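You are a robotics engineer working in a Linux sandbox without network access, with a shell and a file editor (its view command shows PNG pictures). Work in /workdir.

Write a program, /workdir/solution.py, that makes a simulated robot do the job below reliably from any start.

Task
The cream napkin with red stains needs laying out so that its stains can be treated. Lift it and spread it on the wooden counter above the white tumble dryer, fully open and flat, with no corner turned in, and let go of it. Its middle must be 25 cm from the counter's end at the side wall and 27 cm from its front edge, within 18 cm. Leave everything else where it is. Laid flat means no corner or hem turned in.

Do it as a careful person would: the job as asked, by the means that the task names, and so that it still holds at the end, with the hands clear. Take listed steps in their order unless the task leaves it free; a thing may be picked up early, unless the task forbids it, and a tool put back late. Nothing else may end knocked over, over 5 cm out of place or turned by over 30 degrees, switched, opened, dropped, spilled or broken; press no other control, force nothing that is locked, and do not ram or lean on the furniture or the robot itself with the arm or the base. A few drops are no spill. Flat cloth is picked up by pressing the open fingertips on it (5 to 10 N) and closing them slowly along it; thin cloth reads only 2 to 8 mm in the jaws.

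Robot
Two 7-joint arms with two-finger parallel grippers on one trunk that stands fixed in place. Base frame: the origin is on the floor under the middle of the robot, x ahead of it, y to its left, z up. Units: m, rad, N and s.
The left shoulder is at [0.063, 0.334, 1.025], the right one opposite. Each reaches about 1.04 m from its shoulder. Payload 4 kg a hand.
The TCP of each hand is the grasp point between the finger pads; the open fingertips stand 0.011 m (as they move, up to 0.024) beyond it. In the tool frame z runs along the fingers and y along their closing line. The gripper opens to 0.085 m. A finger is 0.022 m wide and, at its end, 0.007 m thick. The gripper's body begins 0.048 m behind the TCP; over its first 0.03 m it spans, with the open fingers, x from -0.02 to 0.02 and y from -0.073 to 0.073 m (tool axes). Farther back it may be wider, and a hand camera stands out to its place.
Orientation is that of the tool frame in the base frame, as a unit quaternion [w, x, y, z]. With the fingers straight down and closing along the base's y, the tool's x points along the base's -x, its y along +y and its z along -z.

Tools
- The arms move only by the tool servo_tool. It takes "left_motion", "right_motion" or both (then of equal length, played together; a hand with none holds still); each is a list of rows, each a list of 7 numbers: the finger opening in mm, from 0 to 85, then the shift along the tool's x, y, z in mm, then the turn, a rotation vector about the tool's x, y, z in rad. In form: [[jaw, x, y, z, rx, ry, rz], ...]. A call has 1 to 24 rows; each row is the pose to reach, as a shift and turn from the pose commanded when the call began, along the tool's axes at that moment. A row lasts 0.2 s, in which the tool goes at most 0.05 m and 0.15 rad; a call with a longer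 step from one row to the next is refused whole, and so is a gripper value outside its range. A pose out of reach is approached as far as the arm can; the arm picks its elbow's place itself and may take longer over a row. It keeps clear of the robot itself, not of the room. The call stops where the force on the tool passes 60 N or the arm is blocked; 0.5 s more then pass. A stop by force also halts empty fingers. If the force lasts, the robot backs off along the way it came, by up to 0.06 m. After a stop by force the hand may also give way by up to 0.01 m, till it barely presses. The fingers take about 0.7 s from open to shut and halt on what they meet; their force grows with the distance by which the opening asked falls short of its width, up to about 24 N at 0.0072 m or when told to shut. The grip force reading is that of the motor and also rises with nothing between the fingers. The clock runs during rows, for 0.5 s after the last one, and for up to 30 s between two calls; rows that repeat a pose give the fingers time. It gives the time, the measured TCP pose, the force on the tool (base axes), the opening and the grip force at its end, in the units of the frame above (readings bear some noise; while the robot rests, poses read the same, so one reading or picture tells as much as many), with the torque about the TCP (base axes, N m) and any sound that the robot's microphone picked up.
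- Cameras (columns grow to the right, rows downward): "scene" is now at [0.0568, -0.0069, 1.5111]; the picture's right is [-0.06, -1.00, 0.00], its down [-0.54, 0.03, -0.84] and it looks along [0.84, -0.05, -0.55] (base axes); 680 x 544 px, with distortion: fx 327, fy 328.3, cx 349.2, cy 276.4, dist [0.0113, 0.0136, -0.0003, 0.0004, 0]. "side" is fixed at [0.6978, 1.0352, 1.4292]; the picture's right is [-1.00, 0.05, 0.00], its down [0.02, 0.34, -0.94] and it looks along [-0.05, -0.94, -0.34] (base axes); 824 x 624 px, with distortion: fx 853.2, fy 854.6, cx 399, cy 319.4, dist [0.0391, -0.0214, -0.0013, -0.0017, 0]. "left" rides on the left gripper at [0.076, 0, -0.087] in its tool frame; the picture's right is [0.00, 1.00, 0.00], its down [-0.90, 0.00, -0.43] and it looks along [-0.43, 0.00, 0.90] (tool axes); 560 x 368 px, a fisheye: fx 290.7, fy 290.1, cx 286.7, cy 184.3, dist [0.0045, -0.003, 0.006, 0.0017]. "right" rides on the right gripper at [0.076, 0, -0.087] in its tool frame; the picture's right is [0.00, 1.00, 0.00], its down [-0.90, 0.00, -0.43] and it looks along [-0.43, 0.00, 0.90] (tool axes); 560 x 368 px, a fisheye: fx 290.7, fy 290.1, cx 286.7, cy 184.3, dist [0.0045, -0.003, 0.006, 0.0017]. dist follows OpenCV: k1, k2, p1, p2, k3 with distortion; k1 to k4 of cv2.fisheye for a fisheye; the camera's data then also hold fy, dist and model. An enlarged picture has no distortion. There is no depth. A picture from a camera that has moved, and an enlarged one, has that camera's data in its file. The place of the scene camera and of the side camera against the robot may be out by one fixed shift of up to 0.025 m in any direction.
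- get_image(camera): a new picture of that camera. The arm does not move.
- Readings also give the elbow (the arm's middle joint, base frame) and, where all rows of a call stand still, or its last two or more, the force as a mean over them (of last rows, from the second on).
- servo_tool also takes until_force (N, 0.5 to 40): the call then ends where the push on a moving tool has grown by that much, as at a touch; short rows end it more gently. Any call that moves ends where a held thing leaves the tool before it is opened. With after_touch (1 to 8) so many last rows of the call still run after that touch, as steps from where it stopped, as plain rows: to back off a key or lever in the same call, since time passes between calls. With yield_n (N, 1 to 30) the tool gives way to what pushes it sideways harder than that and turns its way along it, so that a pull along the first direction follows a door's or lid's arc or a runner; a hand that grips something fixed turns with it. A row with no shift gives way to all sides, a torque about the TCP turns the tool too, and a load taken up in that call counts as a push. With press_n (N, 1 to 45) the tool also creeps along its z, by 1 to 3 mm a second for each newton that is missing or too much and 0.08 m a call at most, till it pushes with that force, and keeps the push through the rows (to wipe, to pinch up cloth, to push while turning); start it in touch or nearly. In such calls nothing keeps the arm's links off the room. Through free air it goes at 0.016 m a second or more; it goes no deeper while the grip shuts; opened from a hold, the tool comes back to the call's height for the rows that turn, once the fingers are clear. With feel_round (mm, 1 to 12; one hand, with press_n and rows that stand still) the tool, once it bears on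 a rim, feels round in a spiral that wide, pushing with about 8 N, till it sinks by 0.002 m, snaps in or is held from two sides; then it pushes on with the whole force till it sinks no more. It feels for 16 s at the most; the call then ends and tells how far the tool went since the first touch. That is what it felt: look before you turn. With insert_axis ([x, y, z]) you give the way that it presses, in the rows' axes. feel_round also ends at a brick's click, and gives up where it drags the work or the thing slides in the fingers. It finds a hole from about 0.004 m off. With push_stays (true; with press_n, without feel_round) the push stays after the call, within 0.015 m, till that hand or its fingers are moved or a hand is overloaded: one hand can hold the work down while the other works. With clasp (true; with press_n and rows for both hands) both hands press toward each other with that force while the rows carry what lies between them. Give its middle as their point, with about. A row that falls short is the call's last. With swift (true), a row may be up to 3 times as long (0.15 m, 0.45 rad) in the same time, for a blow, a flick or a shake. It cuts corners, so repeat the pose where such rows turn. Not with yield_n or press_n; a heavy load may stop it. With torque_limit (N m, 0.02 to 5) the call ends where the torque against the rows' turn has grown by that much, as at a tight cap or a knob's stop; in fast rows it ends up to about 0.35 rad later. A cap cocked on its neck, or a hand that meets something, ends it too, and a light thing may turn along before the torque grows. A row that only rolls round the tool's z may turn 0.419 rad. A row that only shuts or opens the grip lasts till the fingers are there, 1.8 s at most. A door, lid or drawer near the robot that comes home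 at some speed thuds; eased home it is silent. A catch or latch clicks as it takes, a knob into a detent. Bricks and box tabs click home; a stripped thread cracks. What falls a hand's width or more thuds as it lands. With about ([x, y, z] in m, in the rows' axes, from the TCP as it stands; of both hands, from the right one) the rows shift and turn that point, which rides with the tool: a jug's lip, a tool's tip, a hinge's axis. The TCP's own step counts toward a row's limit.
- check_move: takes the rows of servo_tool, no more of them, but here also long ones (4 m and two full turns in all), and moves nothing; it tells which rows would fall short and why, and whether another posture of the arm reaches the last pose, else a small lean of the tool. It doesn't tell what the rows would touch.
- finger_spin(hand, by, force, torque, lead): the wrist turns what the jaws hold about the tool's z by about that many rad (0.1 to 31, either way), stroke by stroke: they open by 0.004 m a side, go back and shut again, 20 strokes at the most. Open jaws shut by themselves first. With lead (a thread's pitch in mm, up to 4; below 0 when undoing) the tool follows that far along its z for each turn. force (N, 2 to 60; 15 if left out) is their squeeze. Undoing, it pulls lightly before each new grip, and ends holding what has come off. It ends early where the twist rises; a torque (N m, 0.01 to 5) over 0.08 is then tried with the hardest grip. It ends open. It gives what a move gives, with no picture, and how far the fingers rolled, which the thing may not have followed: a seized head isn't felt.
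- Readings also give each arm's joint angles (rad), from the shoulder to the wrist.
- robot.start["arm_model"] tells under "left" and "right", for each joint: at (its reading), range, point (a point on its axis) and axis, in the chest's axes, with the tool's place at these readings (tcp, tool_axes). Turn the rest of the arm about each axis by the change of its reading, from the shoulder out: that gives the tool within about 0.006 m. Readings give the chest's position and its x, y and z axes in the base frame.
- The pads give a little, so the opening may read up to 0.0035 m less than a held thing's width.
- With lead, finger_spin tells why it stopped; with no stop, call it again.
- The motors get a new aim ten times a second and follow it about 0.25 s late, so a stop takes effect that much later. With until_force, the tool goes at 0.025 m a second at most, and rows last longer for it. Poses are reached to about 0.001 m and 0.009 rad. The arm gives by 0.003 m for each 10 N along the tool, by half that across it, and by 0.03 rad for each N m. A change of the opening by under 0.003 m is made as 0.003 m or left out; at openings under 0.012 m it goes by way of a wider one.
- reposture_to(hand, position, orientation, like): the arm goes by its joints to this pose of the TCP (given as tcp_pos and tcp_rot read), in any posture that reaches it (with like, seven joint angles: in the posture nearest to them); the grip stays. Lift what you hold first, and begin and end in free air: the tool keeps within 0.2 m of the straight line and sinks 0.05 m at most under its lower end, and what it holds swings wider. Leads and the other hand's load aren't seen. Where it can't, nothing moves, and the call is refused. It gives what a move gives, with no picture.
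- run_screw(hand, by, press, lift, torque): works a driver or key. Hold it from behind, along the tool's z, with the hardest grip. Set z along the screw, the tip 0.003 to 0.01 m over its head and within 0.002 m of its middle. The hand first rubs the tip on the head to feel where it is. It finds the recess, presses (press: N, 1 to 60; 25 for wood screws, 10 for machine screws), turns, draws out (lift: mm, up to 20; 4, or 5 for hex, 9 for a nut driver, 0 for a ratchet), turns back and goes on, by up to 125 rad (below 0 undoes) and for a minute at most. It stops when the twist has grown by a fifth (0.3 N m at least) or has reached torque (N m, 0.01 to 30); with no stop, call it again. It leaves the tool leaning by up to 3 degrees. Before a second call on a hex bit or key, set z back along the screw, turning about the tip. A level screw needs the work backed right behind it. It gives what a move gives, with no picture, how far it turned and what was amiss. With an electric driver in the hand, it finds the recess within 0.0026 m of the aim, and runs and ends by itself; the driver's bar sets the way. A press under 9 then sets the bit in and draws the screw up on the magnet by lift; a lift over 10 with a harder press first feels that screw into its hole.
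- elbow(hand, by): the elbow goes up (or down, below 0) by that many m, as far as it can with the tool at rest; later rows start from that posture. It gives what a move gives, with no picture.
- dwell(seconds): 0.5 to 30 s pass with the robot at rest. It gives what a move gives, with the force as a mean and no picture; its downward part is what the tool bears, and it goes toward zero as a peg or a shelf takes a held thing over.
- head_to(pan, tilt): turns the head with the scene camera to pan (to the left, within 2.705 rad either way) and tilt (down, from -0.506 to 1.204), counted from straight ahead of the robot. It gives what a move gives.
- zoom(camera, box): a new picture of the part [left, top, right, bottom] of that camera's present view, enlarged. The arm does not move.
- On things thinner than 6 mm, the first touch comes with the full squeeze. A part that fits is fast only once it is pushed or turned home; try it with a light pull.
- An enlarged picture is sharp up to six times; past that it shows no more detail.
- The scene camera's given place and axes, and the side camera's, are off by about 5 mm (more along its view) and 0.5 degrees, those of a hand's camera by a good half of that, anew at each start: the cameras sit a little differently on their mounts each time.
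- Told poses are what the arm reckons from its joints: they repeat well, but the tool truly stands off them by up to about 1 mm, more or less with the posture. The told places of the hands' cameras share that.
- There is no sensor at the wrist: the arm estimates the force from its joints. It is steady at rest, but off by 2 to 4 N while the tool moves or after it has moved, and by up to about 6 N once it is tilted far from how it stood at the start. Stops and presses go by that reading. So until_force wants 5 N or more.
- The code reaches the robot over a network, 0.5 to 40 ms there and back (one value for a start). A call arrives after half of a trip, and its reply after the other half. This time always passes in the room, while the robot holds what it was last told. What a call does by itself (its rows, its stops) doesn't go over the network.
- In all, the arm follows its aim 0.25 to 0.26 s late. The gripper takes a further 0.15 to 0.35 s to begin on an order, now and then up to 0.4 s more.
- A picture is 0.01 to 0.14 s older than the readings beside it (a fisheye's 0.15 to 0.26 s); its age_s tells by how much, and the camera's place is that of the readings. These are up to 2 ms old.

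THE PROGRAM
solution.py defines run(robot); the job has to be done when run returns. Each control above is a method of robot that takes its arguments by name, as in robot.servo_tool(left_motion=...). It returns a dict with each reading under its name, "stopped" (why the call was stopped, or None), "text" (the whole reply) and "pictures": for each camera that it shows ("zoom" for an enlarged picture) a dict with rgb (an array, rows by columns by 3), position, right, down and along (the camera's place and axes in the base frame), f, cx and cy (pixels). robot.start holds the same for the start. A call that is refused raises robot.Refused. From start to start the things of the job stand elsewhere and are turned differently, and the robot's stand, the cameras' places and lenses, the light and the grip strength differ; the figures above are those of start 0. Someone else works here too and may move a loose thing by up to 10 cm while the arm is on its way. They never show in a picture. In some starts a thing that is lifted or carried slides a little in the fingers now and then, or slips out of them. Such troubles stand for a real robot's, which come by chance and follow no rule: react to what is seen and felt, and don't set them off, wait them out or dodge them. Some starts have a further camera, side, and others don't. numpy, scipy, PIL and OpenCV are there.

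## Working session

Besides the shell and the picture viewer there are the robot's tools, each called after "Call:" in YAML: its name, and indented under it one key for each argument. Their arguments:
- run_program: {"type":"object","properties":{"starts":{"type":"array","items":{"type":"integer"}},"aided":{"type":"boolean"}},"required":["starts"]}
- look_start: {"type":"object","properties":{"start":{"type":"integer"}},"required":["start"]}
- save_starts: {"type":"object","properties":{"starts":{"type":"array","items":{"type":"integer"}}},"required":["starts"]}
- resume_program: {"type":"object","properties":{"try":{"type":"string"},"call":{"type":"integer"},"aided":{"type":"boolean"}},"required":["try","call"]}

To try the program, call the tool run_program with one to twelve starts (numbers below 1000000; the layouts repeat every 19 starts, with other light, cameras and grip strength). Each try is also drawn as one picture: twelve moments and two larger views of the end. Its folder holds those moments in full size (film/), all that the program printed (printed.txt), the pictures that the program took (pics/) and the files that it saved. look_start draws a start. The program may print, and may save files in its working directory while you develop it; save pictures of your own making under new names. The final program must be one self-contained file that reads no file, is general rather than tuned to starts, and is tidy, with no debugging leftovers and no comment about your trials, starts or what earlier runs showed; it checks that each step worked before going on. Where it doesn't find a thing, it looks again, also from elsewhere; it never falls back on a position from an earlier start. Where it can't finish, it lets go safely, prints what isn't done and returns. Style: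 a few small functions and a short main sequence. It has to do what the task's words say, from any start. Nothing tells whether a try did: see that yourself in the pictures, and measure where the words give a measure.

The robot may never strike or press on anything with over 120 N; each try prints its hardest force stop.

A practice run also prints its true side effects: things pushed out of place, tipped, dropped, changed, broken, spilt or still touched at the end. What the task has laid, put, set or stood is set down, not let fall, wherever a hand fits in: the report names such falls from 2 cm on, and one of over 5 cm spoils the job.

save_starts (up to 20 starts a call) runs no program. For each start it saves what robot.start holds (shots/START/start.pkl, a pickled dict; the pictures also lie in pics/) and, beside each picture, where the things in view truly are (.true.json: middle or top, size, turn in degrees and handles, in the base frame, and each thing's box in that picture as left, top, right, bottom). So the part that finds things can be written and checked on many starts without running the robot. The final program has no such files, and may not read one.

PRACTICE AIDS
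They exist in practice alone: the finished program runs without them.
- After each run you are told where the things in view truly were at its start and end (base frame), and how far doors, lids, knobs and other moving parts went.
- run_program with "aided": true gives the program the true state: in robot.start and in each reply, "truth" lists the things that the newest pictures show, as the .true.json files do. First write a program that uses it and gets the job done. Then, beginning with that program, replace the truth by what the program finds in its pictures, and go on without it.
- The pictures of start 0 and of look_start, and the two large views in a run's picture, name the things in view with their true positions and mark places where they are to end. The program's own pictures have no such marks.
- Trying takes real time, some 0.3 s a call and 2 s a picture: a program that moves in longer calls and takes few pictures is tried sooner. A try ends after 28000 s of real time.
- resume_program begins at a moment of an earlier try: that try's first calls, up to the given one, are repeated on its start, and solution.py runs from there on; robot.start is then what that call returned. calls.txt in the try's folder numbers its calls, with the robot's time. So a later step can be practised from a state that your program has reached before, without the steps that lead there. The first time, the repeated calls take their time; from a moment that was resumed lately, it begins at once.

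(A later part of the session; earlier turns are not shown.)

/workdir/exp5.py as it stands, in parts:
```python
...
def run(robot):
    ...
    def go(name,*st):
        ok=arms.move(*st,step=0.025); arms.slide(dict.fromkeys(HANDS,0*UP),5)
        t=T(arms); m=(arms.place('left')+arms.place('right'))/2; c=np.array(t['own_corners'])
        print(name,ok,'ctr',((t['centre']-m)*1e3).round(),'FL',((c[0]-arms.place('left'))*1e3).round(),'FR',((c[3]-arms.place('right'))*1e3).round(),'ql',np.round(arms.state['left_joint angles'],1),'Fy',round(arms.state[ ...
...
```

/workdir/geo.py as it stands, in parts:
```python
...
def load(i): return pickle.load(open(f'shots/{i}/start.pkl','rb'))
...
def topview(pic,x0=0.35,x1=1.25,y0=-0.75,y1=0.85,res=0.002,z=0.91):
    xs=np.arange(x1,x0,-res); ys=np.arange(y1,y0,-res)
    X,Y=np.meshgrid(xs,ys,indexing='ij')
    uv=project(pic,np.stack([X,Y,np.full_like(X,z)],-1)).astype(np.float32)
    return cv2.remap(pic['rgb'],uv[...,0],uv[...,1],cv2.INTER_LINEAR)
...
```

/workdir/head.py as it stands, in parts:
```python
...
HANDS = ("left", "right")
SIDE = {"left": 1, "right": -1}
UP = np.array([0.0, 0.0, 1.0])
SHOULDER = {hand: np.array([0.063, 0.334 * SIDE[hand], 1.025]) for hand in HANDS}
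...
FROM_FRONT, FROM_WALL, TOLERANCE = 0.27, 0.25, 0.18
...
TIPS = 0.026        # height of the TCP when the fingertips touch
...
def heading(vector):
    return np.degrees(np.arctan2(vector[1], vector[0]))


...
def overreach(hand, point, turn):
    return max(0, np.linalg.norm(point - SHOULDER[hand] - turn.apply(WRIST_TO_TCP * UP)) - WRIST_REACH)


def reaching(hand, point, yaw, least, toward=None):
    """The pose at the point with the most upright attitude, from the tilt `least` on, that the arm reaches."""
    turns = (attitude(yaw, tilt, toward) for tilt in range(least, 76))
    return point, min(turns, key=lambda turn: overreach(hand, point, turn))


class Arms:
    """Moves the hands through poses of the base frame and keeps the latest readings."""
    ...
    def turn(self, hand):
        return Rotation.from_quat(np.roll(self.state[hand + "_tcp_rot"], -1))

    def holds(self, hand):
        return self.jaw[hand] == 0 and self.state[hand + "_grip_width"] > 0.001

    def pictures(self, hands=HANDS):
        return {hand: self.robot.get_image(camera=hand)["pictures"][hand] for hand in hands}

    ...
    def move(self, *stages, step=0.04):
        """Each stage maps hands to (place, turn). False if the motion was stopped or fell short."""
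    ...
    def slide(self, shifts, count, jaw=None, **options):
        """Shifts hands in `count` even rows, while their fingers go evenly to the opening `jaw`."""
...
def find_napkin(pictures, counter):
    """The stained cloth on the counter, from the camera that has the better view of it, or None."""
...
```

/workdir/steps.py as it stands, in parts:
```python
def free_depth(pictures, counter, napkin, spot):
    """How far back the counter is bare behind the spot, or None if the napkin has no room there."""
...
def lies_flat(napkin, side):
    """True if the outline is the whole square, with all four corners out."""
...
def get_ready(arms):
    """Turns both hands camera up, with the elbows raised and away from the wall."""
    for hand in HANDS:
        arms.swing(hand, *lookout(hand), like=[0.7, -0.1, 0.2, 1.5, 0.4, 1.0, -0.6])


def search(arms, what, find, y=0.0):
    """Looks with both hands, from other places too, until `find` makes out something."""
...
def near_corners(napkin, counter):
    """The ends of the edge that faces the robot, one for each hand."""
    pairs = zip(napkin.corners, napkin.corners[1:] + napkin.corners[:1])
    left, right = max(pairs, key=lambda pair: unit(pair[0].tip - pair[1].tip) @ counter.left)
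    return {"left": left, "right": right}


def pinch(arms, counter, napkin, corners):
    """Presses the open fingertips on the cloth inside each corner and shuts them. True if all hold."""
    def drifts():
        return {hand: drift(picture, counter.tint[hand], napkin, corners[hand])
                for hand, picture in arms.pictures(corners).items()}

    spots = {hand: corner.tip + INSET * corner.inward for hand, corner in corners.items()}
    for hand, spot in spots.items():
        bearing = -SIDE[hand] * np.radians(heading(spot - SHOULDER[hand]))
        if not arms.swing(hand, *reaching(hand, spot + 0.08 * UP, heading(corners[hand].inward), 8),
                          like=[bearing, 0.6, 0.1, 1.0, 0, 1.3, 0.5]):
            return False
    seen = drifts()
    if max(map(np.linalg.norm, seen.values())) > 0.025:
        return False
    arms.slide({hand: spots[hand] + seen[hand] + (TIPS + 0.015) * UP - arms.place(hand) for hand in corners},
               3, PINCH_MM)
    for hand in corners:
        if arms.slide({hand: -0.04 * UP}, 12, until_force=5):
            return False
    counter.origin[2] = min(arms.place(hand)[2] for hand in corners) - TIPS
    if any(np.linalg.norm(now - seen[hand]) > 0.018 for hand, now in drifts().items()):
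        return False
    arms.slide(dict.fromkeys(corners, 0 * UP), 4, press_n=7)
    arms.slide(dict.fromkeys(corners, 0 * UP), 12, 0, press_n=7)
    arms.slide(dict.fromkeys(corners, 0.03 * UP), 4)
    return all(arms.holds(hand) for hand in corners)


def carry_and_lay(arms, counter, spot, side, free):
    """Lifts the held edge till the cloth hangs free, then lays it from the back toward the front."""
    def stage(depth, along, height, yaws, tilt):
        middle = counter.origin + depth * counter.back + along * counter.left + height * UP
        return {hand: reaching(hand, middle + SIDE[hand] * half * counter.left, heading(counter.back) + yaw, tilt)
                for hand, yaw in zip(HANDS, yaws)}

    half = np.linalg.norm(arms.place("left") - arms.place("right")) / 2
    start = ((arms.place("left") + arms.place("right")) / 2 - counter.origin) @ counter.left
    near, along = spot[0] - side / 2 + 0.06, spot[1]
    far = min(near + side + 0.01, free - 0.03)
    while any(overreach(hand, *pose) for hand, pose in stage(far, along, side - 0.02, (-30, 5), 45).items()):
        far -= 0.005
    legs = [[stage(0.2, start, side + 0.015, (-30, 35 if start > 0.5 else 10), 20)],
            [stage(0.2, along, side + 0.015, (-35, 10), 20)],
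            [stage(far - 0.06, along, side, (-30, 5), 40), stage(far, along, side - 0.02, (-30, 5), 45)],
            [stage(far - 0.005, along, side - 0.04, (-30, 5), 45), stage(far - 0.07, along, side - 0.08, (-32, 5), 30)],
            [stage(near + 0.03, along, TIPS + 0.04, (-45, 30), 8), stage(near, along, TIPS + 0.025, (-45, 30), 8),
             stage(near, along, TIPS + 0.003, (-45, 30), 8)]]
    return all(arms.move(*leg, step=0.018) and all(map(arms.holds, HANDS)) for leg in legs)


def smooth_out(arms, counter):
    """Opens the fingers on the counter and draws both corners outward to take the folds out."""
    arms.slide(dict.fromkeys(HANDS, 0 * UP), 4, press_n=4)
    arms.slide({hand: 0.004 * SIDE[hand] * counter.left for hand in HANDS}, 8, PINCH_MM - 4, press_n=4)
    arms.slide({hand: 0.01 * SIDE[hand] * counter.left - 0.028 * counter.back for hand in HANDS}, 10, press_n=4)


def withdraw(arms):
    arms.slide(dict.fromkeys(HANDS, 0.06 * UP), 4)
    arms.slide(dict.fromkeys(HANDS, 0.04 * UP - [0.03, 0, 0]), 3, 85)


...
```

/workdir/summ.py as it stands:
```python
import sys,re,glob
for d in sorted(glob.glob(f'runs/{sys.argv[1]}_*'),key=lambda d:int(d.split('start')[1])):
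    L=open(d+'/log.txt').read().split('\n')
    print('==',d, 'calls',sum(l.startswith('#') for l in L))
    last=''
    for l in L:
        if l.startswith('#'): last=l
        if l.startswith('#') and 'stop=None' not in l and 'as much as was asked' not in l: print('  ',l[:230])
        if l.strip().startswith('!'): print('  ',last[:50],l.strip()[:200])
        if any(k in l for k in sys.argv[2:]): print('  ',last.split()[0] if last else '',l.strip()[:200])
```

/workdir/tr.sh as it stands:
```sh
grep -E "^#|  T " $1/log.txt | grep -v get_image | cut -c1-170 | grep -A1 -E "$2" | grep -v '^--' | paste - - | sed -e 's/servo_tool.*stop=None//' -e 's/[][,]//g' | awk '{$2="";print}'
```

View /workdir/view/a.png

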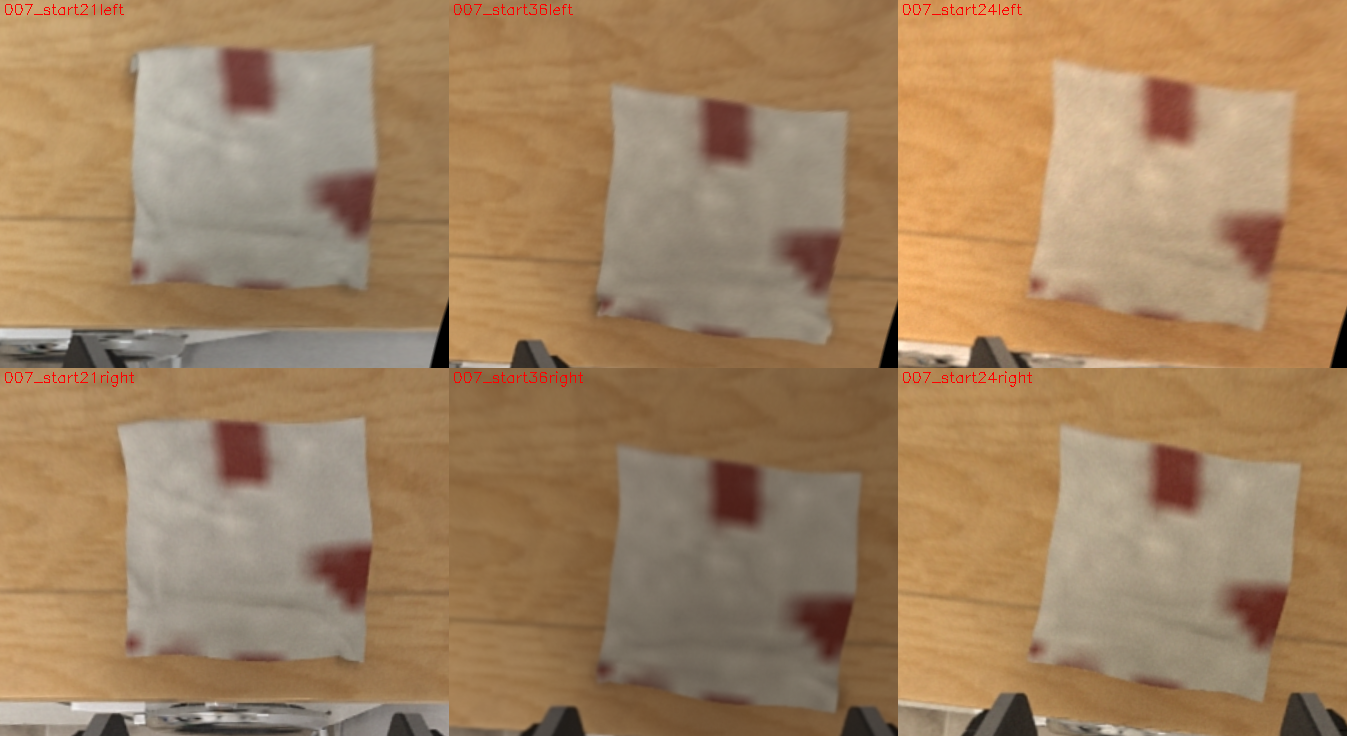

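```bash
cd /workdir; python3 - <<'E'
s=open('steps.py').read()
a=s.index('def carry_and_lay'); b=s.index('def smooth_out')
s=s[:a]+'''def carry_and_lay(arms, counter, spot, side, free):
    """Lifts the held edge till the cloth hangs free, then lays it from the back toward the front."""
    def stage(depth, along, height, turn_in=80):
        poses = {}
        for hand in HANDS:
            place = counter.origin + depth * counter.back + (along + SIDE[hand] * half) * counter.left + height * UP
            poses[hand] = reaching(hand, place, heading(counter.back) - SIDE[hand] * turn_in, 5,
                                   toward=heading(place - SHOULDER[hand]))
        return poses

    half = np.linalg.norm(arms.place("left") - arms.place("right")) / 2
    start = ((arms.place("left") + arms.place("right")) / 2 - counter.origin) @ counter.left
    near, along, lane = spot[0] - side / 2 + 0.065, spot[1], spot[1] + 0.03
    far = min(near + side + 0.01, free - 0.05)
    while any(overreach(hand, *pose) for hand, pose in stage(far, lane, side - 0.02).items()):
        far -= 0.005
    legs = [[stage(0.2, start, side + 0.015, 60)],
            [stage(0.2, lane, side + 0.015), stage(far - 0.06, lane, side), stage(far, lane, side - 0.02)],
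            [stage(far - 0.01, lane, side - 0.04), stage(far - 0.055, lane, side - 0.08)],
            [stage(near + 0.04, along, TIPS + 0.04, 50), stage(near, along, TIPS + 0.025, 45),
             stage(near, along, TIPS + 0.003, 45)]]
    return all(arms.move(*leg, step=0.018) and all(map(arms.holds, HANDS)) for leg in legs)


'''+s[b:]
s=s.replace('''(TIPS + 0.015) * UP - arms.place(hand)''','''(TIPS + 0.025) * UP - arms.place(hand)''').replace("arms.slide({hand: -0.04 * UP}, 12, until_force=5)","arms.slide({hand: -0.075 * UP}, 22, until_force=5)")
s=s.replace('''    counter.origin[2] = min(arms.place(hand)[2] for hand in corners) - TIPS
    if any(np.linalg.norm(now - seen[hand]) > 0.018 for hand, now in drifts().items()):
        return False
''','''    counter.origin[2] = min(arms.place(hand)[2] for hand in corners) - TIPS
    if abs(counter.origin[2] - napkin.middle[2]) > 0.012:
        return False
    if any(np.linalg.norm(now - seen[hand]) > 0.018 for hand, now in drifts().items()):
        return False
''').replace('''    arms.slide(dict.fromkeys(corners, 0 * UP), 12, 0, press_n=7)
''','''    if not arms.slide(dict.fromkeys(corners, 0 * UP), 12, 0, press_n=7):
        arms.slide(dict.fromkeys(corners, 0 * UP), 4, 0, press_n=7)
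''')
s=s[:s.index('def run')]
open('steps.py','w').write(s)
E
cat > exp6.py <<'E'
def T(arms):
    t=arms.state['truth']; t=t['things'] if isinstance(t,dict) else t
    return [x for x in t if 'napkin' in x['name']][0]
def run(robot):
    import pickle
    arms = Arms(robot)
    get_ready(arms)
    counter = search(arms, "the counter", find_counter)
    napkin = search(arms, "the napkin", lambda pictures: find_napkin(pictures, counter))
    side, spot = np.sqrt(napkin.area), (FROM_FRONT - 0.07, FROM_WALL + 0.05)
    free = search(arms, "a bare place", lambda pictures: free_depth(pictures, counter, napkin, spot))
    for cycle in range(4):
        for _ in range(3):
            side=max(side,np.sqrt(napkin.area))
            if pinch(arms, counter, napkin, near_corners(napkin, counter)):
                break
            withdraw(arms)
            napkin = search(arms, "the napkin", lambda pictures: find_napkin(pictures, counter), napkin.middle[1])
        if not carry_and_lay(arms, counter, spot, side, free):
            print("lost", arms.state["stopped"], [arms.holds(hand) for hand in HANDS])
            arms.pictures()
            robot.get_image(camera="scene")
            return
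        smooth_out(arms, counter)
        withdraw(arms)
        def look(pictures):
            pickle.dump((pictures,tuple(counter),T(arms)),open(f'final{cycle}.pkl','wb'))
            return find_napkin(pictures, counter)
        napkin = search(arms, "the napkin", look, -0.3)
        t=T(arms)
        print("flat", lies_flat(napkin, side),t['lies_open'],t['top_z'])
E
cat head.py steps.py exp6.py dev.py > solution.py; python3 -c "import solution"; sed -i "s/if any(k in l for k in sys.argv\[2:\])/if not l.startswith('#') and any(k in l for k in sys.argv[2:])/" summ.py
```

```text
(no output)
```

Call:
run_program:
  starts: [21,40,53,49,38,43]
  aided: true

```text
start 21: the program ran to its end; ended at 254 s after 108 calls; force stops 0; side effects: none; picture: runs/009_start21/film.png
truly, at the start (base frame, m): stained napkin middle [0.749, 0.239, 0.91], its own corners [[0.885, 0.414, 0.911], [0.585, 0.376, 0.911], [0.617, 0.074, 0.911], [0.918, 0.112, 0.911]], 100% lying open; folding space top [0.797, -0.33, 0.91], turned -90.0 degrees; tumble dryer program dial middle [0.543, -0.234, 0.776], turned to -0.0 degrees (shut 0.0, open 315.0); tumble dryer water tank middle [0.626, -0.051, 0.768], slid to 0.0 (shut 0.0, open 0.2)
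truly, at the end (base frame, m): stained napkin middle [0.727, -0.254, 0.911], its own corners [[0.871, -0.085, 0.911], [0.574, -0.113, 0.911], [0.591, -0.413, 0.914], [0.887, -0.388, 0.912]], 99% lying open; folding space top [0.797, -0.33, 0.91], turned -90.0 degrees
truly, parts that move: tumble dryer program dial turns from 0 (shut) to 315 (open) degrees: -0 at the start, -0 to -0 on the way, -0 at the end; tumble dryer water tank slides from 0 (shut) to 200 (open) mm: 0 at the start, 0 to 0 on the way, 0 at the end; iron heat dial turns from 0 (shut) to 270 (open) degrees: 0 at the start, 0 to 0 on the way, 0 at the end; laundry cupboard right door turns from 0 (shut) to 100 (open) degrees: 0 at the start, 0 to 0 on the way, 0 at the end; tumble dryer power button slides from 0 (shut) to 2 (open) mm: -0 at the start, -0 to -0 on the way, -0 at the end
flat False 0.91 0.925
flat True 0.99 0.921
flat True 0.99 0.922
flat True 0.99 0.919

start 40: the program ran to its end; ended at 245 s after 108 calls; force stops 0; side effects: none; picture: runs/009_start40/film.png
truly, at the start (base frame, m): stained napkin middle [0.749, 0.239, 0.91], its own corners [[0.885, 0.414, 0.911], [0.585, 0.376, 0.911], [0.617, 0.074, 0.911], [0.918, 0.112, 0.911]], 100% lying open; folding space top [0.796, -0.331, 0.91], turned -90.0 degrees; utility light switch middle [0.195, -0.565, 1.15], turned to 20.0 degrees (shut 0.0, open 20.0); tumble dryer program dial middle [0.543, -0.234, 0.776], turned to -0.0 degrees (shut 0.0, open 315.0)
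truly, at the end (base frame, m): stained napkin middle [0.732, -0.265, 0.912], its own corners [[0.883, -0.104, 0.911], [0.588, -0.125, 0.911], [0.584, -0.414, 0.915], [0.884, -0.406, 0.911]], 98% lying open; folding space top [0.796, -0.331, 0.91], turned -90.0 degrees; utility light switch middle [0.195, -0.565, 1.15], turned to 20.0 degrees (shut 0.0, open 20.0)
truly, parts that move: utility light switch turns from 0 (shut) to 20 (open) degrees: 20 at the start, 20 to 20 on the way, 20 at the end; tumble dryer program dial turns from 0 (shut) to 315 (open) degrees: -0 at the start, -0 to -0 on the way, -0 at the end; iron heat dial turns from 0 (shut) to 270 (open) degrees: 0 at the start, 0 to 0 on the way, 0 at the end; tumble dryer water tank slides from 0 (shut) to 200 (open) mm: 0 at the start, 0 to 0 on the way, 0 at the end; laundry cupboard right door turns from 0 (shut) to 100 (open) degrees: 0 at the start, 0 to 0 on the way, 0 at the end
flat True 1.0 0.917
flat True 0.99 0.919
flat True 0.99 0.919
flat True 0.98 0.923

start 53: the program ran to its end; ended at 236 s after 108 calls; force stops 0; side effects: none; picture: runs/009_start53/film.png
truly, at the start (base frame, m): stained napkin middle [0.735, 0.233, 0.91], its own corners [[0.872, 0.408, 0.911], [0.572, 0.372, 0.911], [0.602, 0.069, 0.911], [0.903, 0.105, 0.911]], 100% lying open; folding space top [0.778, -0.336, 0.91], turned -91.0 degrees; tumble dryer program dial middle [0.525, -0.238, 0.776], turned to -0.0 degrees (shut 0.0, open 315.0); tumble dryer water tank middle [0.61, -0.056, 0.768], slid to 0.0 (shut 0.0, open 0.2)
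truly, at the end (base frame, m): stained napkin middle [0.712, -0.274, 0.911], its own corners [[0.872, -0.121, 0.911], [0.575, -0.118, 0.912], [0.562, -0.418, 0.918], [0.839, -0.41, 0.937]], 99% lying open; folding space top [0.778, -0.336, 0.91], turned -91.0 degrees
truly, parts that move: tumble dryer program dial turns from 0 (shut) to 315 (open) degrees: -0 at the start, -0 to -0 on the way, -0 at the end; tumble dryer water tank slides from 0 (shut) to 200 (open) mm: 0 at the start, 0 to 0 on the way, 0 at the end; iron heat dial turns from 0 (shut) to 270 (open) degrees: 0 at the start, 0 to 0 on the way, 0 at the end; laundry cupboard right door turns from 0 (shut) to 100 (open) degrees: 0 at the start, 0 to 0 on the way, 0 at the end; tumble dryer power button slides from 0 (shut) to 2 (open) mm: -0 at the start, -0 to -0 on the way, -0 at the end; tumble dryer start button slides from 0 (shut) to 2 (open) mm: -0 at the start, -0 to -0 on the way, -0 at the end
flat True 1.0 0.937
flat True 0.99 0.936
flat True 1.0 0.937
flat True 0.99 0.937

start 49: the program ran to its end; ended at 263 s after 121 calls; force stops 0; side effects: none; picture: runs/009_start49/film.png
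truly, at the start (base frame, m): stained napkin middle [0.701, 0.356, 0.91], its own corners [[0.82, 0.544, 0.911], [0.525, 0.477, 0.911], [0.586, 0.179, 0.911], [0.881, 0.246, 0.911]], 100% lying open; folding space top [0.803, -0.206, 0.91], turned -85.0 degrees
truly, at the end (base frame, m): stained napkin middle [0.727, -0.166, 0.912], its own corners [[0.867, 0.006, 0.911], [0.571, -0.033, 0.919], [0.597, -0.329, 0.912], [0.863, -0.296, 0.911]], 97% lying open; folding space top [0.803, -0.206, 0.91], turned -85.0 degrees; utility light switch middle [0.227, -0.497, 1.15], turned to 20.0 degrees (shut 0.0, open 20.0)
truly, parts that move: iron heat dial turns from 0 (shut) to 270 (open) degrees: 0 at the start, 0 to 0 on the way, 0 at the end; tumble dryer water tank slides from 0 (shut) to 200 (open) mm: 0 at the start, 0 to 0 on the way, 0 at the end; tumble dryer program dial turns from 0 (shut) to 315 (open) degrees: -0 at the start, -0 to -0 on the way, -0 at the end; laundry cupboard right door turns from 0 (shut) to 100 (open) degrees: 0 at the start, 0 to 0 on the way, 0 at the end; tumble dryer power button slides from 0 (shut) to 2 (open) mm: -0 at the start, -0 to -0 on the way, -0 at the end; tumble dryer start button slides from 0 (shut) to 2 (open) mm: -0 at the start, -0 to -0 on the way, -0 at the end; utility light switch turns from 0 (shut) to 20 (open) degrees: 20 at the start, 20 to 20 on the way, 20 at the end
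flat True 1.0 0.918
flat True 1.0 0.92
flat False 0.96 0.923
flat False 0.97 0.924

start 38: the program ran to its end; ended at 244 s after 108 calls; force stops 0; side effects: none; picture: runs/009_start38/film.png
truly, at the start (base frame, m): stained napkin middle [0.722, 0.229, 0.91], its own corners [[0.858, 0.404, 0.911], [0.558, 0.365, 0.911], [0.59, 0.063, 0.911], [0.891, 0.102, 0.911]], 100% lying open; folding space top [0.771, -0.341, 0.91], turned -90.0 degrees; utility light switch middle [0.17, -0.576, 1.15], turned to 20.0 degrees (shut 0.0, open 20.0)
truly, at the end (base frame, m): stained napkin middle [0.709, -0.261, 0.912], its own corners [[0.853, -0.096, 0.921], [0.562, -0.117, 0.911], [0.568, -0.416, 0.916], [0.867, -0.396, 0.912]], 98% lying open; folding space top [0.771, -0.341, 0.91], turned -90.0 degrees; utility light switch middle [0.17, -0.576, 1.15], turned to 20.0 degrees (shut 0.0, open 20.0)
truly, parts that move: utility light switch turns from 0 (shut) to 20 (open) degrees: 20 at the start, 20 to 20 on the way, 20 at the end; iron heat dial turns from 0 (shut) to 270 (open) degrees: 0 at the start, 0 to 0 on the way, 0 at the end; tumble dryer water tank slides from 0 (shut) to 200 (open) mm: 0 at the start, 0 to 0 on the way, 0 at the end; tumble dryer program dial turns from 0 (shut) to 315 (open) degrees: -0 at the start, -0 to -0 on the way, -0 at the end; laundry cupboard right door turns from 0 (shut) to 100 (open) degrees: 0 at the start, 0 to 0 on the way, 0 at the end
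flat True 0.99 0.917
flat True 0.99 0.919
flat True 0.99 0.92
flat False 0.98 0.924

start 43: the program ran to its end; ended at 240 s after 110 calls; force stops 0; side effects: none; picture: runs/009_start43/film.png
truly, at the start (base frame, m): stained napkin middle [0.758, 0.213, 0.91], its own corners [[0.911, 0.374, 0.911], [0.609, 0.366, 0.911], [0.61, 0.063, 0.911], [0.913, 0.07, 0.911]], 100% lying open; folding space top [0.748, -0.358, 0.91], turned -96.0 degrees; utility light switch middle [0.126, -0.53, 1.15], turned to 20.0 degrees (shut 0.0, open 20.0); tumble dryer program dial middle [0.505, -0.236, 0.776], turned to -0.0 degrees (shut 0.0, open 315.0); tumble dryer water tank middle [0.606, -0.063, 0.768], slid to 0.0 (shut 0.0, open 0.2)
truly, at the end (base frame, m): stained napkin middle [0.686, -0.293, 0.911], its own corners [[0.853, -0.149, 0.911], [0.561, -0.132, 0.919], [0.524, -0.427, 0.916], [0.8, -0.414, 0.911]], 98% lying open; folding space top [0.748, -0.358, 0.91], turned -96.0 degrees; utility light switch middle [0.126, -0.53, 1.15], turned to 20.0 degrees (shut 0.0, open 20.0)
truly, parts that move: utility light switch turns from 0 (shut) to 20 (open) degrees: 20 at the start, 20 to 20 on the way, 20 at the end; tumble dryer program dial turns from 0 (shut) to 315 (open) degrees: -0 at the start, -0 to -0 on the way, -0 at the end; tumble dryer water tank slides from 0 (shut) to 200 (open) mm: 0 at the start, 0 to 0 on the way, 0 at the end; iron heat dial turns from 0 (shut) to 270 (open) degrees: 0 at the start, 0 to 0 on the way, 0 at the end; laundry cupboard right door turns from 0 (shut) to 100 (open) degrees: 0 at the start, 0 to 0 on the way, 0 at the end; tumble dryer power button slides from 0 (shut) to 2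 (open) mm: -0 at the start, -0 to -0 on the way, -0 at the end; tumble dryer start button slides from 0 (shut) to 2 (open) mm: -0 at the start, -0 to -0 on the way, -0 at the end
flat True 1.0 0.916
flat False 0.99 0.92
flat False 0.99 0.924
flat False 0.98 0.924
```

```bash
cd /workdir; python3 summ.py 009; cat > t_fin2.py <<'E'
import sys,glob
from geo import *
rows=[]
for d in sorted(glob.glob(f'runs/{sys.argv[1]}_*')):
    row=[]
    for f in sorted(glob.glob(d+'/final*.pkl')):
        pics,c,t=pickle.load(open(f,'rb')); x,y=t['centre'][:2]
        v=topview(pics[sys.argv[2]],x-.2,x+.2,y-.2,y+.2,0.0016)[:248,:248]
        v=np.ascontiguousarray(v[...,::-1]); cv2.putText(v,f"{d[9:]} {t['lies_open']} {t['top_z']}",(3,14),0,0.5,(0,0,255),1)
        for p in t['own_corners']: cv2.circle(v,(int((y+.2-p[1])/.0016),int((x+.2-p[0])/.0016)),2,(255,0,0),-1)
        row.append(v)
    while len(row)<int(sys.argv[3]): row.append(np.zeros((248,248,3),np.uint8))
    rows.append(np.vstack(row))
cv2.imwrite('view/a.png',np.hstack(rows))
E
python3 t_fin2.py 009 right 4; sh tr.sh runs/009_start21 "carry|smooth|pinch" | head -18;  sh tr.sh runs/009_start53 "carry|smooth" | head -9; sh tr.sh runs/009_start43 "carry|smooth" | tail -8
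```

```text
== runs/009_start21 calls 108
== runs/009_start38 calls 108
== runs/009_start40 calls 108
== runs/009_start43 calls 110
   #47 [100.4] slide<pinch<g servo_tool {'press_n': 7} stop=stopped in row 11 (left hand): the held thing left the tool; the commanded pose is now the measured one
   #96 [207.4] slide<pinch<g servo_tool {'press_n': 7} stop=stopped in row 11 (left hand): the held thing left the tool; the commanded pose is now the measured one
== runs/009_start49 calls 121
   #107 [230.8] slide<pinch<g servo_tool {'press_n': 7} stop=stopped in row 11 (left hand): the held thing left the tool; the commanded pose is now the measured one
== runs/009_start53 calls 108
#12  swing<pinch<g reposture_to {'hand': 'left'} stop=None T 0.749 0.239 0.91 top 0.912 open 1.0 0.885 0.414 0.911 0.585 0.376 0.911 0.617 0.074 0.911 0.918 0.112 0.911
#13  swing<pinch<g reposture_to {'hand': 'right'} stop=None T 0.749 0.239 0.91 top 0.912 open 1.0 0.885 0.414 0.911 0.585 0.376 0.911 0.617 0.074 0.911 0.918 0.112 0.911
#16  slide<pinch<g T 0.749 0.239 0.91 top 0.912 open 1.0 0.885 0.414 0.911 0.585 0.376 0.911 0.617 0.074 0.911 0.918 0.112 0.911
#17  slide<pinch<g servo_tool {'until_force': 5} stop=stopped in row 13 (left hand): the force on the tool changed by as much as was asked; the commanded pose now l T 0.749 0.239 0.91 top 0.912 open 1.0 0.885 0.414 0.911 0.585 0.376 0.911 0.617 0.074 0.911 0.918 0.112 0.911
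#18  slide<pinch<g servo_tool {'until_force': 5} stop=stopped in row 13 (right hand): the force on the tool changed by as much as was asked; the commanded pose now T 0.749 0.239 0.91 top 0.912 open 1.0 0.885 0.414 0.911 0.585 0.376 0.911 0.617 0.074 0.911 0.918 0.112 0.911
#21  slide<pinch<g T 0.749 0.239 0.911 top 0.912 open 1.0 0.885 0.414 0.911 0.585 0.376 0.911 0.618 0.074 0.911 0.918 0.112 0.911
#22  slide<pinch<g T 0.743 0.241 0.913 top 0.936 open 0.89 0.87 0.416 0.911 0.585 0.361 0.912 0.621 0.08 0.926 0.904 0.114 0.911
#23  slide<pinch<g T 0.742 0.24 0.92 top 0.949 open 0.87 0.866 0.416 0.911 0.589 0.362 0.921 0.62 0.08 0.946 0.902 0.114 0.911
#24  move<carry_and_lay<g T 0.755 0.228 1.11 top 1.217 open 0.18 0.776 0.373 0.96 0.704 0.373 1.175 0.71 0.079 1.188 0.743 0.108 0.972
#25  move<carry_and_lay<g T 0.741 -0.201 1.105 top 1.211 open 0.15 0.741 -0.06 0.967 0.712 -0.064 1.168 0.7 -0.354 1.204 0.723 -0.325 0.955
#26  move<carry_and_lay<g T 0.944 -0.235 1.083 top 1.19 open 0.12 0.951 -0.077 0.956 0.935 -0.106 1.135 0.898 -0.39 1.162 0.918 -0.348 0.93
#27  move<carry_and_lay<g T 0.888 -0.235 1.019 top 1.121 open 0.22 0.889 -0.069 0.911 0.866 -0.103 1.071 0.837 -0.39 1.107 0.915 -0.358 0.912
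#28  move<carry_and_lay<g T 0.734 -0.261 0.913 top 0.936 open 0.8 0.883 -0.103 0.911 0.598 -0.13 0.911 0.595 -0.402 0.932 0.826 -0.392 0.912
#29  slide<smooth_out T 0.734 -0.261 0.913 top 0.933 open 0.8 0.883 -0.103 0.911 0.598 -0.131 0.911 0.597 -0.405 0.929 0.825 -0.392 0.912
#30  slide<smooth_out T 0.732 -0.261 0.913 top 0.928 open 0.85 0.884 -0.103 0.911 0.589 -0.132 0.911 0.593 -0.409 0.925 0.826 -0.392 0.912
#31  slide<smooth_out T 0.711 -0.263 0.912 top 0.925 open 0.9 0.864 -0.104 0.911 0.562 -0.124 0.911 0.574 -0.423 0.922 0.811 -0.395 0.912
#37  swing<pinch<g reposture_to {'hand': 'left'} stop=None T 0.71 -0.262 0.912 top 0.925 open 0.91 0.864 -0.104 0.911 0.562 -0.122 0.911 0.57 -0.419 0.919 0.81 -0.395 0.912
#38  swing<pinch<g reposture_to {'hand': 'right'} stop=None T 0.71 -0.262 0.912 top 0.925 open 0.91 0.864 -0.104 0.911 0.562 -0.122 0.911 0.57 -0.419 0.919 0.81 -0.395 0.912
#24  move<carry_and_lay<g T 0.735 0.218 1.106 top 1.218 open 0.15 0.744 0.356 0.947 0.702 0.375 1.199 0.695 0.087 1.175 0.757 0.104 0.971
#25  move<carry_and_lay<g T 0.722 -0.199 1.101 top 1.212 open 0.12 0.749 -0.054 0.958 0.706 -0.051 1.186 0.686 -0.347 1.195 0.724 -0.325 0.954
#26  move<carry_and_lay<g T 0.942 -0.252 1.077 top 1.19 open 0.11 0.986 -0.108 0.944 0.921 -0.116 1.153 0.899 -0.404 1.157 0.952 -0.377 0.926
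#27  move<carry_and_lay<g T 0.892 -0.254 1.016 top 1.123 open 0.24 0.929 -0.092 0.911 0.859 -0.11 1.091 0.836 -0.402 1.099 0.919 -0.371 0.911
#28  move<carry_and_lay<g T 0.724 -0.28 0.913 top 0.937 open 0.88 0.878 -0.125 0.911 0.593 -0.141 0.914 0.58 -0.417 0.919 0.846 -0.416 0.937
#29  slide<smooth_out T 0.725 -0.28 0.913 top 0.937 open 0.88 0.878 -0.125 0.911 0.594 -0.139 0.913 0.582 -0.419 0.917 0.846 -0.416 0.937
#30  slide<smooth_out T 0.723 -0.28 0.913 top 0.936 open 0.93 0.879 -0.125 0.911 0.584 -0.142 0.913 0.572 -0.414 0.917 0.849 -0.417 0.936
#31  slide<smooth_out T 0.708 -0.283 0.911 top 0.937 open 1.0 0.866 -0.127 0.911 0.565 -0.128 0.911 0.557 -0.431 0.913 0.838 -0.419 0.937
#49  move<carry_and_lay<g T 0.732 -0.278 1.105 top 1.219 open 0.14 0.755 -0.123 0.968 0.717 -0.139 1.187 0.681 -0.427 1.2 0.756 -0.407 0.964
#80  slide<smooth_out T 0.687 -0.291 0.911 top 0.924 open 0.98 0.859 -0.151 0.911 0.563 -0.126 0.912 0.525 -0.424 0.924 0.795 -0.412 0.911
#99  move<carry_and_lay<g T 0.705 -0.285 1.111 top 1.223 open 0.16 0.728 -0.12 0.981 0.677 -0.159 1.197 0.64 -0.426 1.212 0.674 -0.378 0.972
#100  move<carry_and_lay<g T 0.902 -0.278 1.085 top 1.195 open 0.13 0.907 -0.109 0.964 0.889 -0.158 1.157 0.853 -0.43 1.178 0.86 -0.366 0.944
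#101  move<carry_and_lay<g T 0.847 -0.274 1.021 top 1.129 open 0.23 0.873 -0.111 0.911 0.827 -0.148 1.098 0.796 -0.423 1.118 0.849 -0.381 0.916
#102  move<carry_and_lay<g T 0.701 -0.29 0.913 top 0.934 open 0.85 0.859 -0.14 0.911 0.58 -0.156 0.929 0.552 -0.411 0.933 0.81 -0.407 0.911
#103  slide<smooth_out T 0.701 -0.29 0.913 top 0.933 open 0.85 0.859 -0.14 0.911 0.58 -0.157 0.929 0.552 -0.411 0.932 0.81 -0.407 0.911
#104  slide<smooth_out T 0.701 -0.291 0.913 top 0.934 open 0.91 0.86 -0.141 0.911 0.577 -0.145 0.918 0.547 -0.422 0.919 0.809 -0.408 0.911
#105  slide<smooth_out T 0.687 -0.294 0.911 top 0.922 open 0.98 0.854 -0.149 0.911 0.56 -0.132 0.916 0.526 -0.43 0.918 0.801 -0.413 0.911
```

View /workdir/view/a.png

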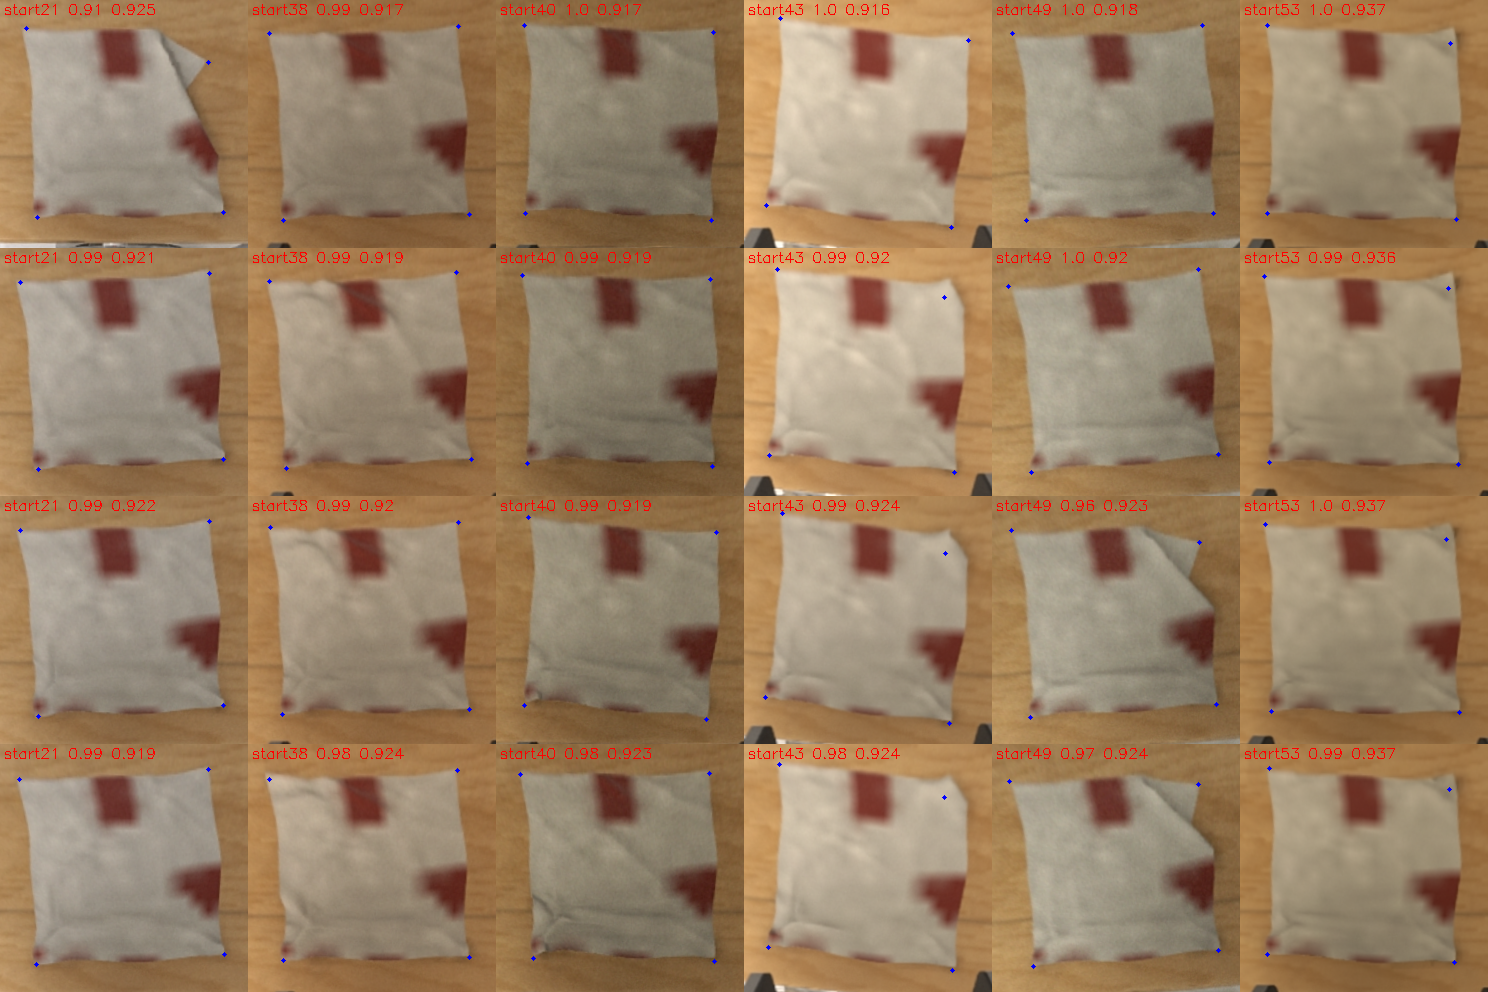

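```bash
cd /workdir; cat > exp5.py <<'E'

def T(arms):
    t=arms.state['truth']; t=t['things'] if isinstance(t,dict) else t
    return [x for x in t if 'napkin' in x['name']][0]
def run(robot):
    arms=Arms(robot); arms.jaw=dict.fromkeys(HANDS,0)
    tip=lambda h: arms.place(h)+arms.turn(h).apply(0.024*UP)
    half=np.linalg.norm(tip("left")-tip("right"))/2
    def stage(x,y,z,yaws,tilt=5,ex=0):
        o={}
        for h,yw in zip(HANDS,yaws):
            p=np.array([x,y+SIDE[h]*(half+ex/2),z])
            r=reaching(h,p,yw,tilt,heading(p-SHOULDER[h]))[1]
            r=reaching(h,p-r.apply(0.024*UP),yw,tilt,heading(p-SHOULDER[h]))[1]
            o[h]=(p-r.apply(0.024*UP),r)
        return o
    def go(name,*st):
        ok=arms.move(*st,step=0.02); arms.slide(dict.fromkeys(HANDS,0*UP),5)
        t=T(arms); m=(tip('left')+tip('right'))/2; c=np.array(t['own_corners'])
        print(name,ok,'ctr',((t['centre']-m)*1e3).round(),'FL',((c[0]-tip('left'))*1e3).round(),'FR',((c[3]-tip('right'))*1e3).round(),'Fy',round((arms.state['right_force'][1]-arms.state['left_force'][1])/2,1))
    go('lift',stage(0.72,0.22,1.2,(-45,45)))
    go('side',stage(0.72,-0.26,1.2,(-45,45)))
    for yaws,tilt,ex in (((-45,45),5,0),((-45,45),60,0),((-45,10),60,0),((-80,10),60,0),((-80,45),60,0),((-80,80),60,0),((-80,80),60,.008),((-80,45),60,.008),((-45,45),60,.008)):
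        go(('far',yaws,tilt,ex),stage(0.92,-0.26,1.2,yaws,tilt,ex))
        if 'side' in robot.start['pictures'] and yaws[1]!=10: robot.zoom(camera='side',box=[170,110,450,400])
E
cat head.py steps.py exp5.py dev.py > solution.py
```

```text
(no output)
```

Call:
resume_program:
  try: "009_start21"
  call: 23
  aided: true

```text
start 21: the program ran to its end; ended at 91 s after 22 calls; force stops 0; side effects: stained napkin is still touched; picture: runs/010_start21/film.png
truly, at the start (base frame, m): stained napkin middle [0.749, 0.239, 0.91], its own corners [[0.885, 0.414, 0.911], [0.585, 0.376, 0.911], [0.617, 0.074, 0.911], [0.918, 0.112, 0.911]], 100% lying open; folding space top [0.797, -0.33, 0.91], turned -90.0 degrees; tumble dryer program dial middle [0.543, -0.234, 0.776], turned to -0.0 degrees (shut 0.0, open 315.0); tumble dryer water tank middle [0.626, -0.051, 0.768], slid to 0.0 (shut 0.0, open 0.2)
truly, at the end (base frame, m): stained napkin middle [0.928, -0.256, 1.117], its own corners [[0.928, -0.095, 0.979], [0.917, -0.136, 1.148], [0.881, -0.397, 1.176], [0.927, -0.386, 0.972]], 10% lying open; folding space top [0.797, -0.33, 0.91], turned -90.0 degrees; laundry liquid cap middle [1.058, -0.129, 1.139], turned -90.0 degrees; laundry liquid bottle middle [1.058, -0.129, 1.028], turned -90.0 degrees; dosing cup middle [1.078, 0.001, 0.94], turned 180.0 degrees
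truly, parts that move: tumble dryer program dial turns from 0 (shut) to 315 (open) degrees: -0 at the start, -0 to -0 on the way, -0 at the end; tumble dryer water tank slides from 0 (shut) to 200 (open) mm: 0 at the start, 0 to 0 on the way, 0 at the end; iron heat dial turns from 0 (shut) to 270 (open) degrees: 0 at the start, 0 to 0 on the way, 0 at the end; laundry cupboard right door turns from 0 (shut) to 100 (open) degrees: 0 at the start, 0 to 0 on the way, 0 at the end
lift True ctr [ 12.  -3. -88.] FL [  19.   35. -235.] FR [  30.  -14. -228.] Fy 2.0
side True ctr [ 11.   1. -90.] FL [   8.   50. -226.] FR [  30.  -20. -238.] Fy 1.8
('far', (-45, 45), 5, 0) True ctr [ 10.   4. -85.] FL [  35.   50. -218.] FR [  22.  -13. -233.] Fy 1.2
('far', (-45, 45), 60, 0) True ctr [ 11.   5. -84.] FL [  31.   52. -218.] FR [  24.  -12. -231.] Fy 1.9
('far', (-45, 10), 60, 0) True ctr [ 11.  -2. -78.] FL [  39.   38. -217.] FR [  25.  -14. -219.] Fy 3.8
('far', (-80, 10), 60, 0) True ctr [ 10.  -5. -80.] FL [  41.   28. -221.] FR [  29.  -18. -220.] Fy 3.7
('far', (-80, 45), 60, 0) True ctr [  9.   1. -86.] FL [  22.   45. -223.] FR [  24.  -15. -230.] Fy 3.1
('far', (-80, 80), 60, 0) True ctr [  6.   4. -89.] FL [  17.   54. -221.] FR [  11.   -9. -238.] Fy 2.6
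('far', (-80, 80), 60, 0.008) True ctr [  7.   4. -89.] FL [  18.   53. -222.] FR [  12.  -10. -238.] Fy 4.2
('far', (-80, 45), 60, 0.008) True ctr [  9.   0. -85.] FL [  28.   40. -224.] FR [  17.  -14. -228.] Fy 5.6
('far', (-45, 45), 60, 0.008) True ctr [  9.   4. -84.] FL [   9.   49. -222.] FR [   8.  -11. -229.] Fy 6.8
```

```bash
cd /workdir; ls runs/010_start21/pics runs/010_start21/film | head -40; python3 - <<'E'
import cv2,glob,numpy as np
fs=sorted(glob.glob('runs/010_start21/film/*.png'))
ims=[cv2.imread(f) for f in fs]; print([i.shape for i in ims])
ims=[cv2.resize(i[120:380,380:620],None,fx=1.2,fy=1.2) for i in ims if i.shape[0]>500]
while len(ims)%5: ims.append(0*ims[0])
cv2.imwrite('view/a.png',np.vstack([np.hstack(ims[i:i+5]) for i in range(0,len(ims),5)]))
E
```

```text
runs/010_start21/film:
00_0s.png
01_10s.png
02_27s.png
03_33s.png
04_39s.png
05_51s.png
06_63s.png
07_68s.png
08_74s.png
09_80s.png
10_91s.png
11_91s.png
[(400, 640, 3), (400, 640, 3), (400, 640, 3), (400, 640, 3), (400, 640, 3), (400, 640, 3), (400, 640, 3), (400, 640, 3), (400, 640, 3), (400, 640, 3), (400, 640, 3), (400, 640, 3)]ls: cannot access 'runs/010_start21/pics': No such file or directory
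Traceback (most recent call last):
  File "<stdin>", line 6, in <module>
ValueError: need at least one array to concatenate
```

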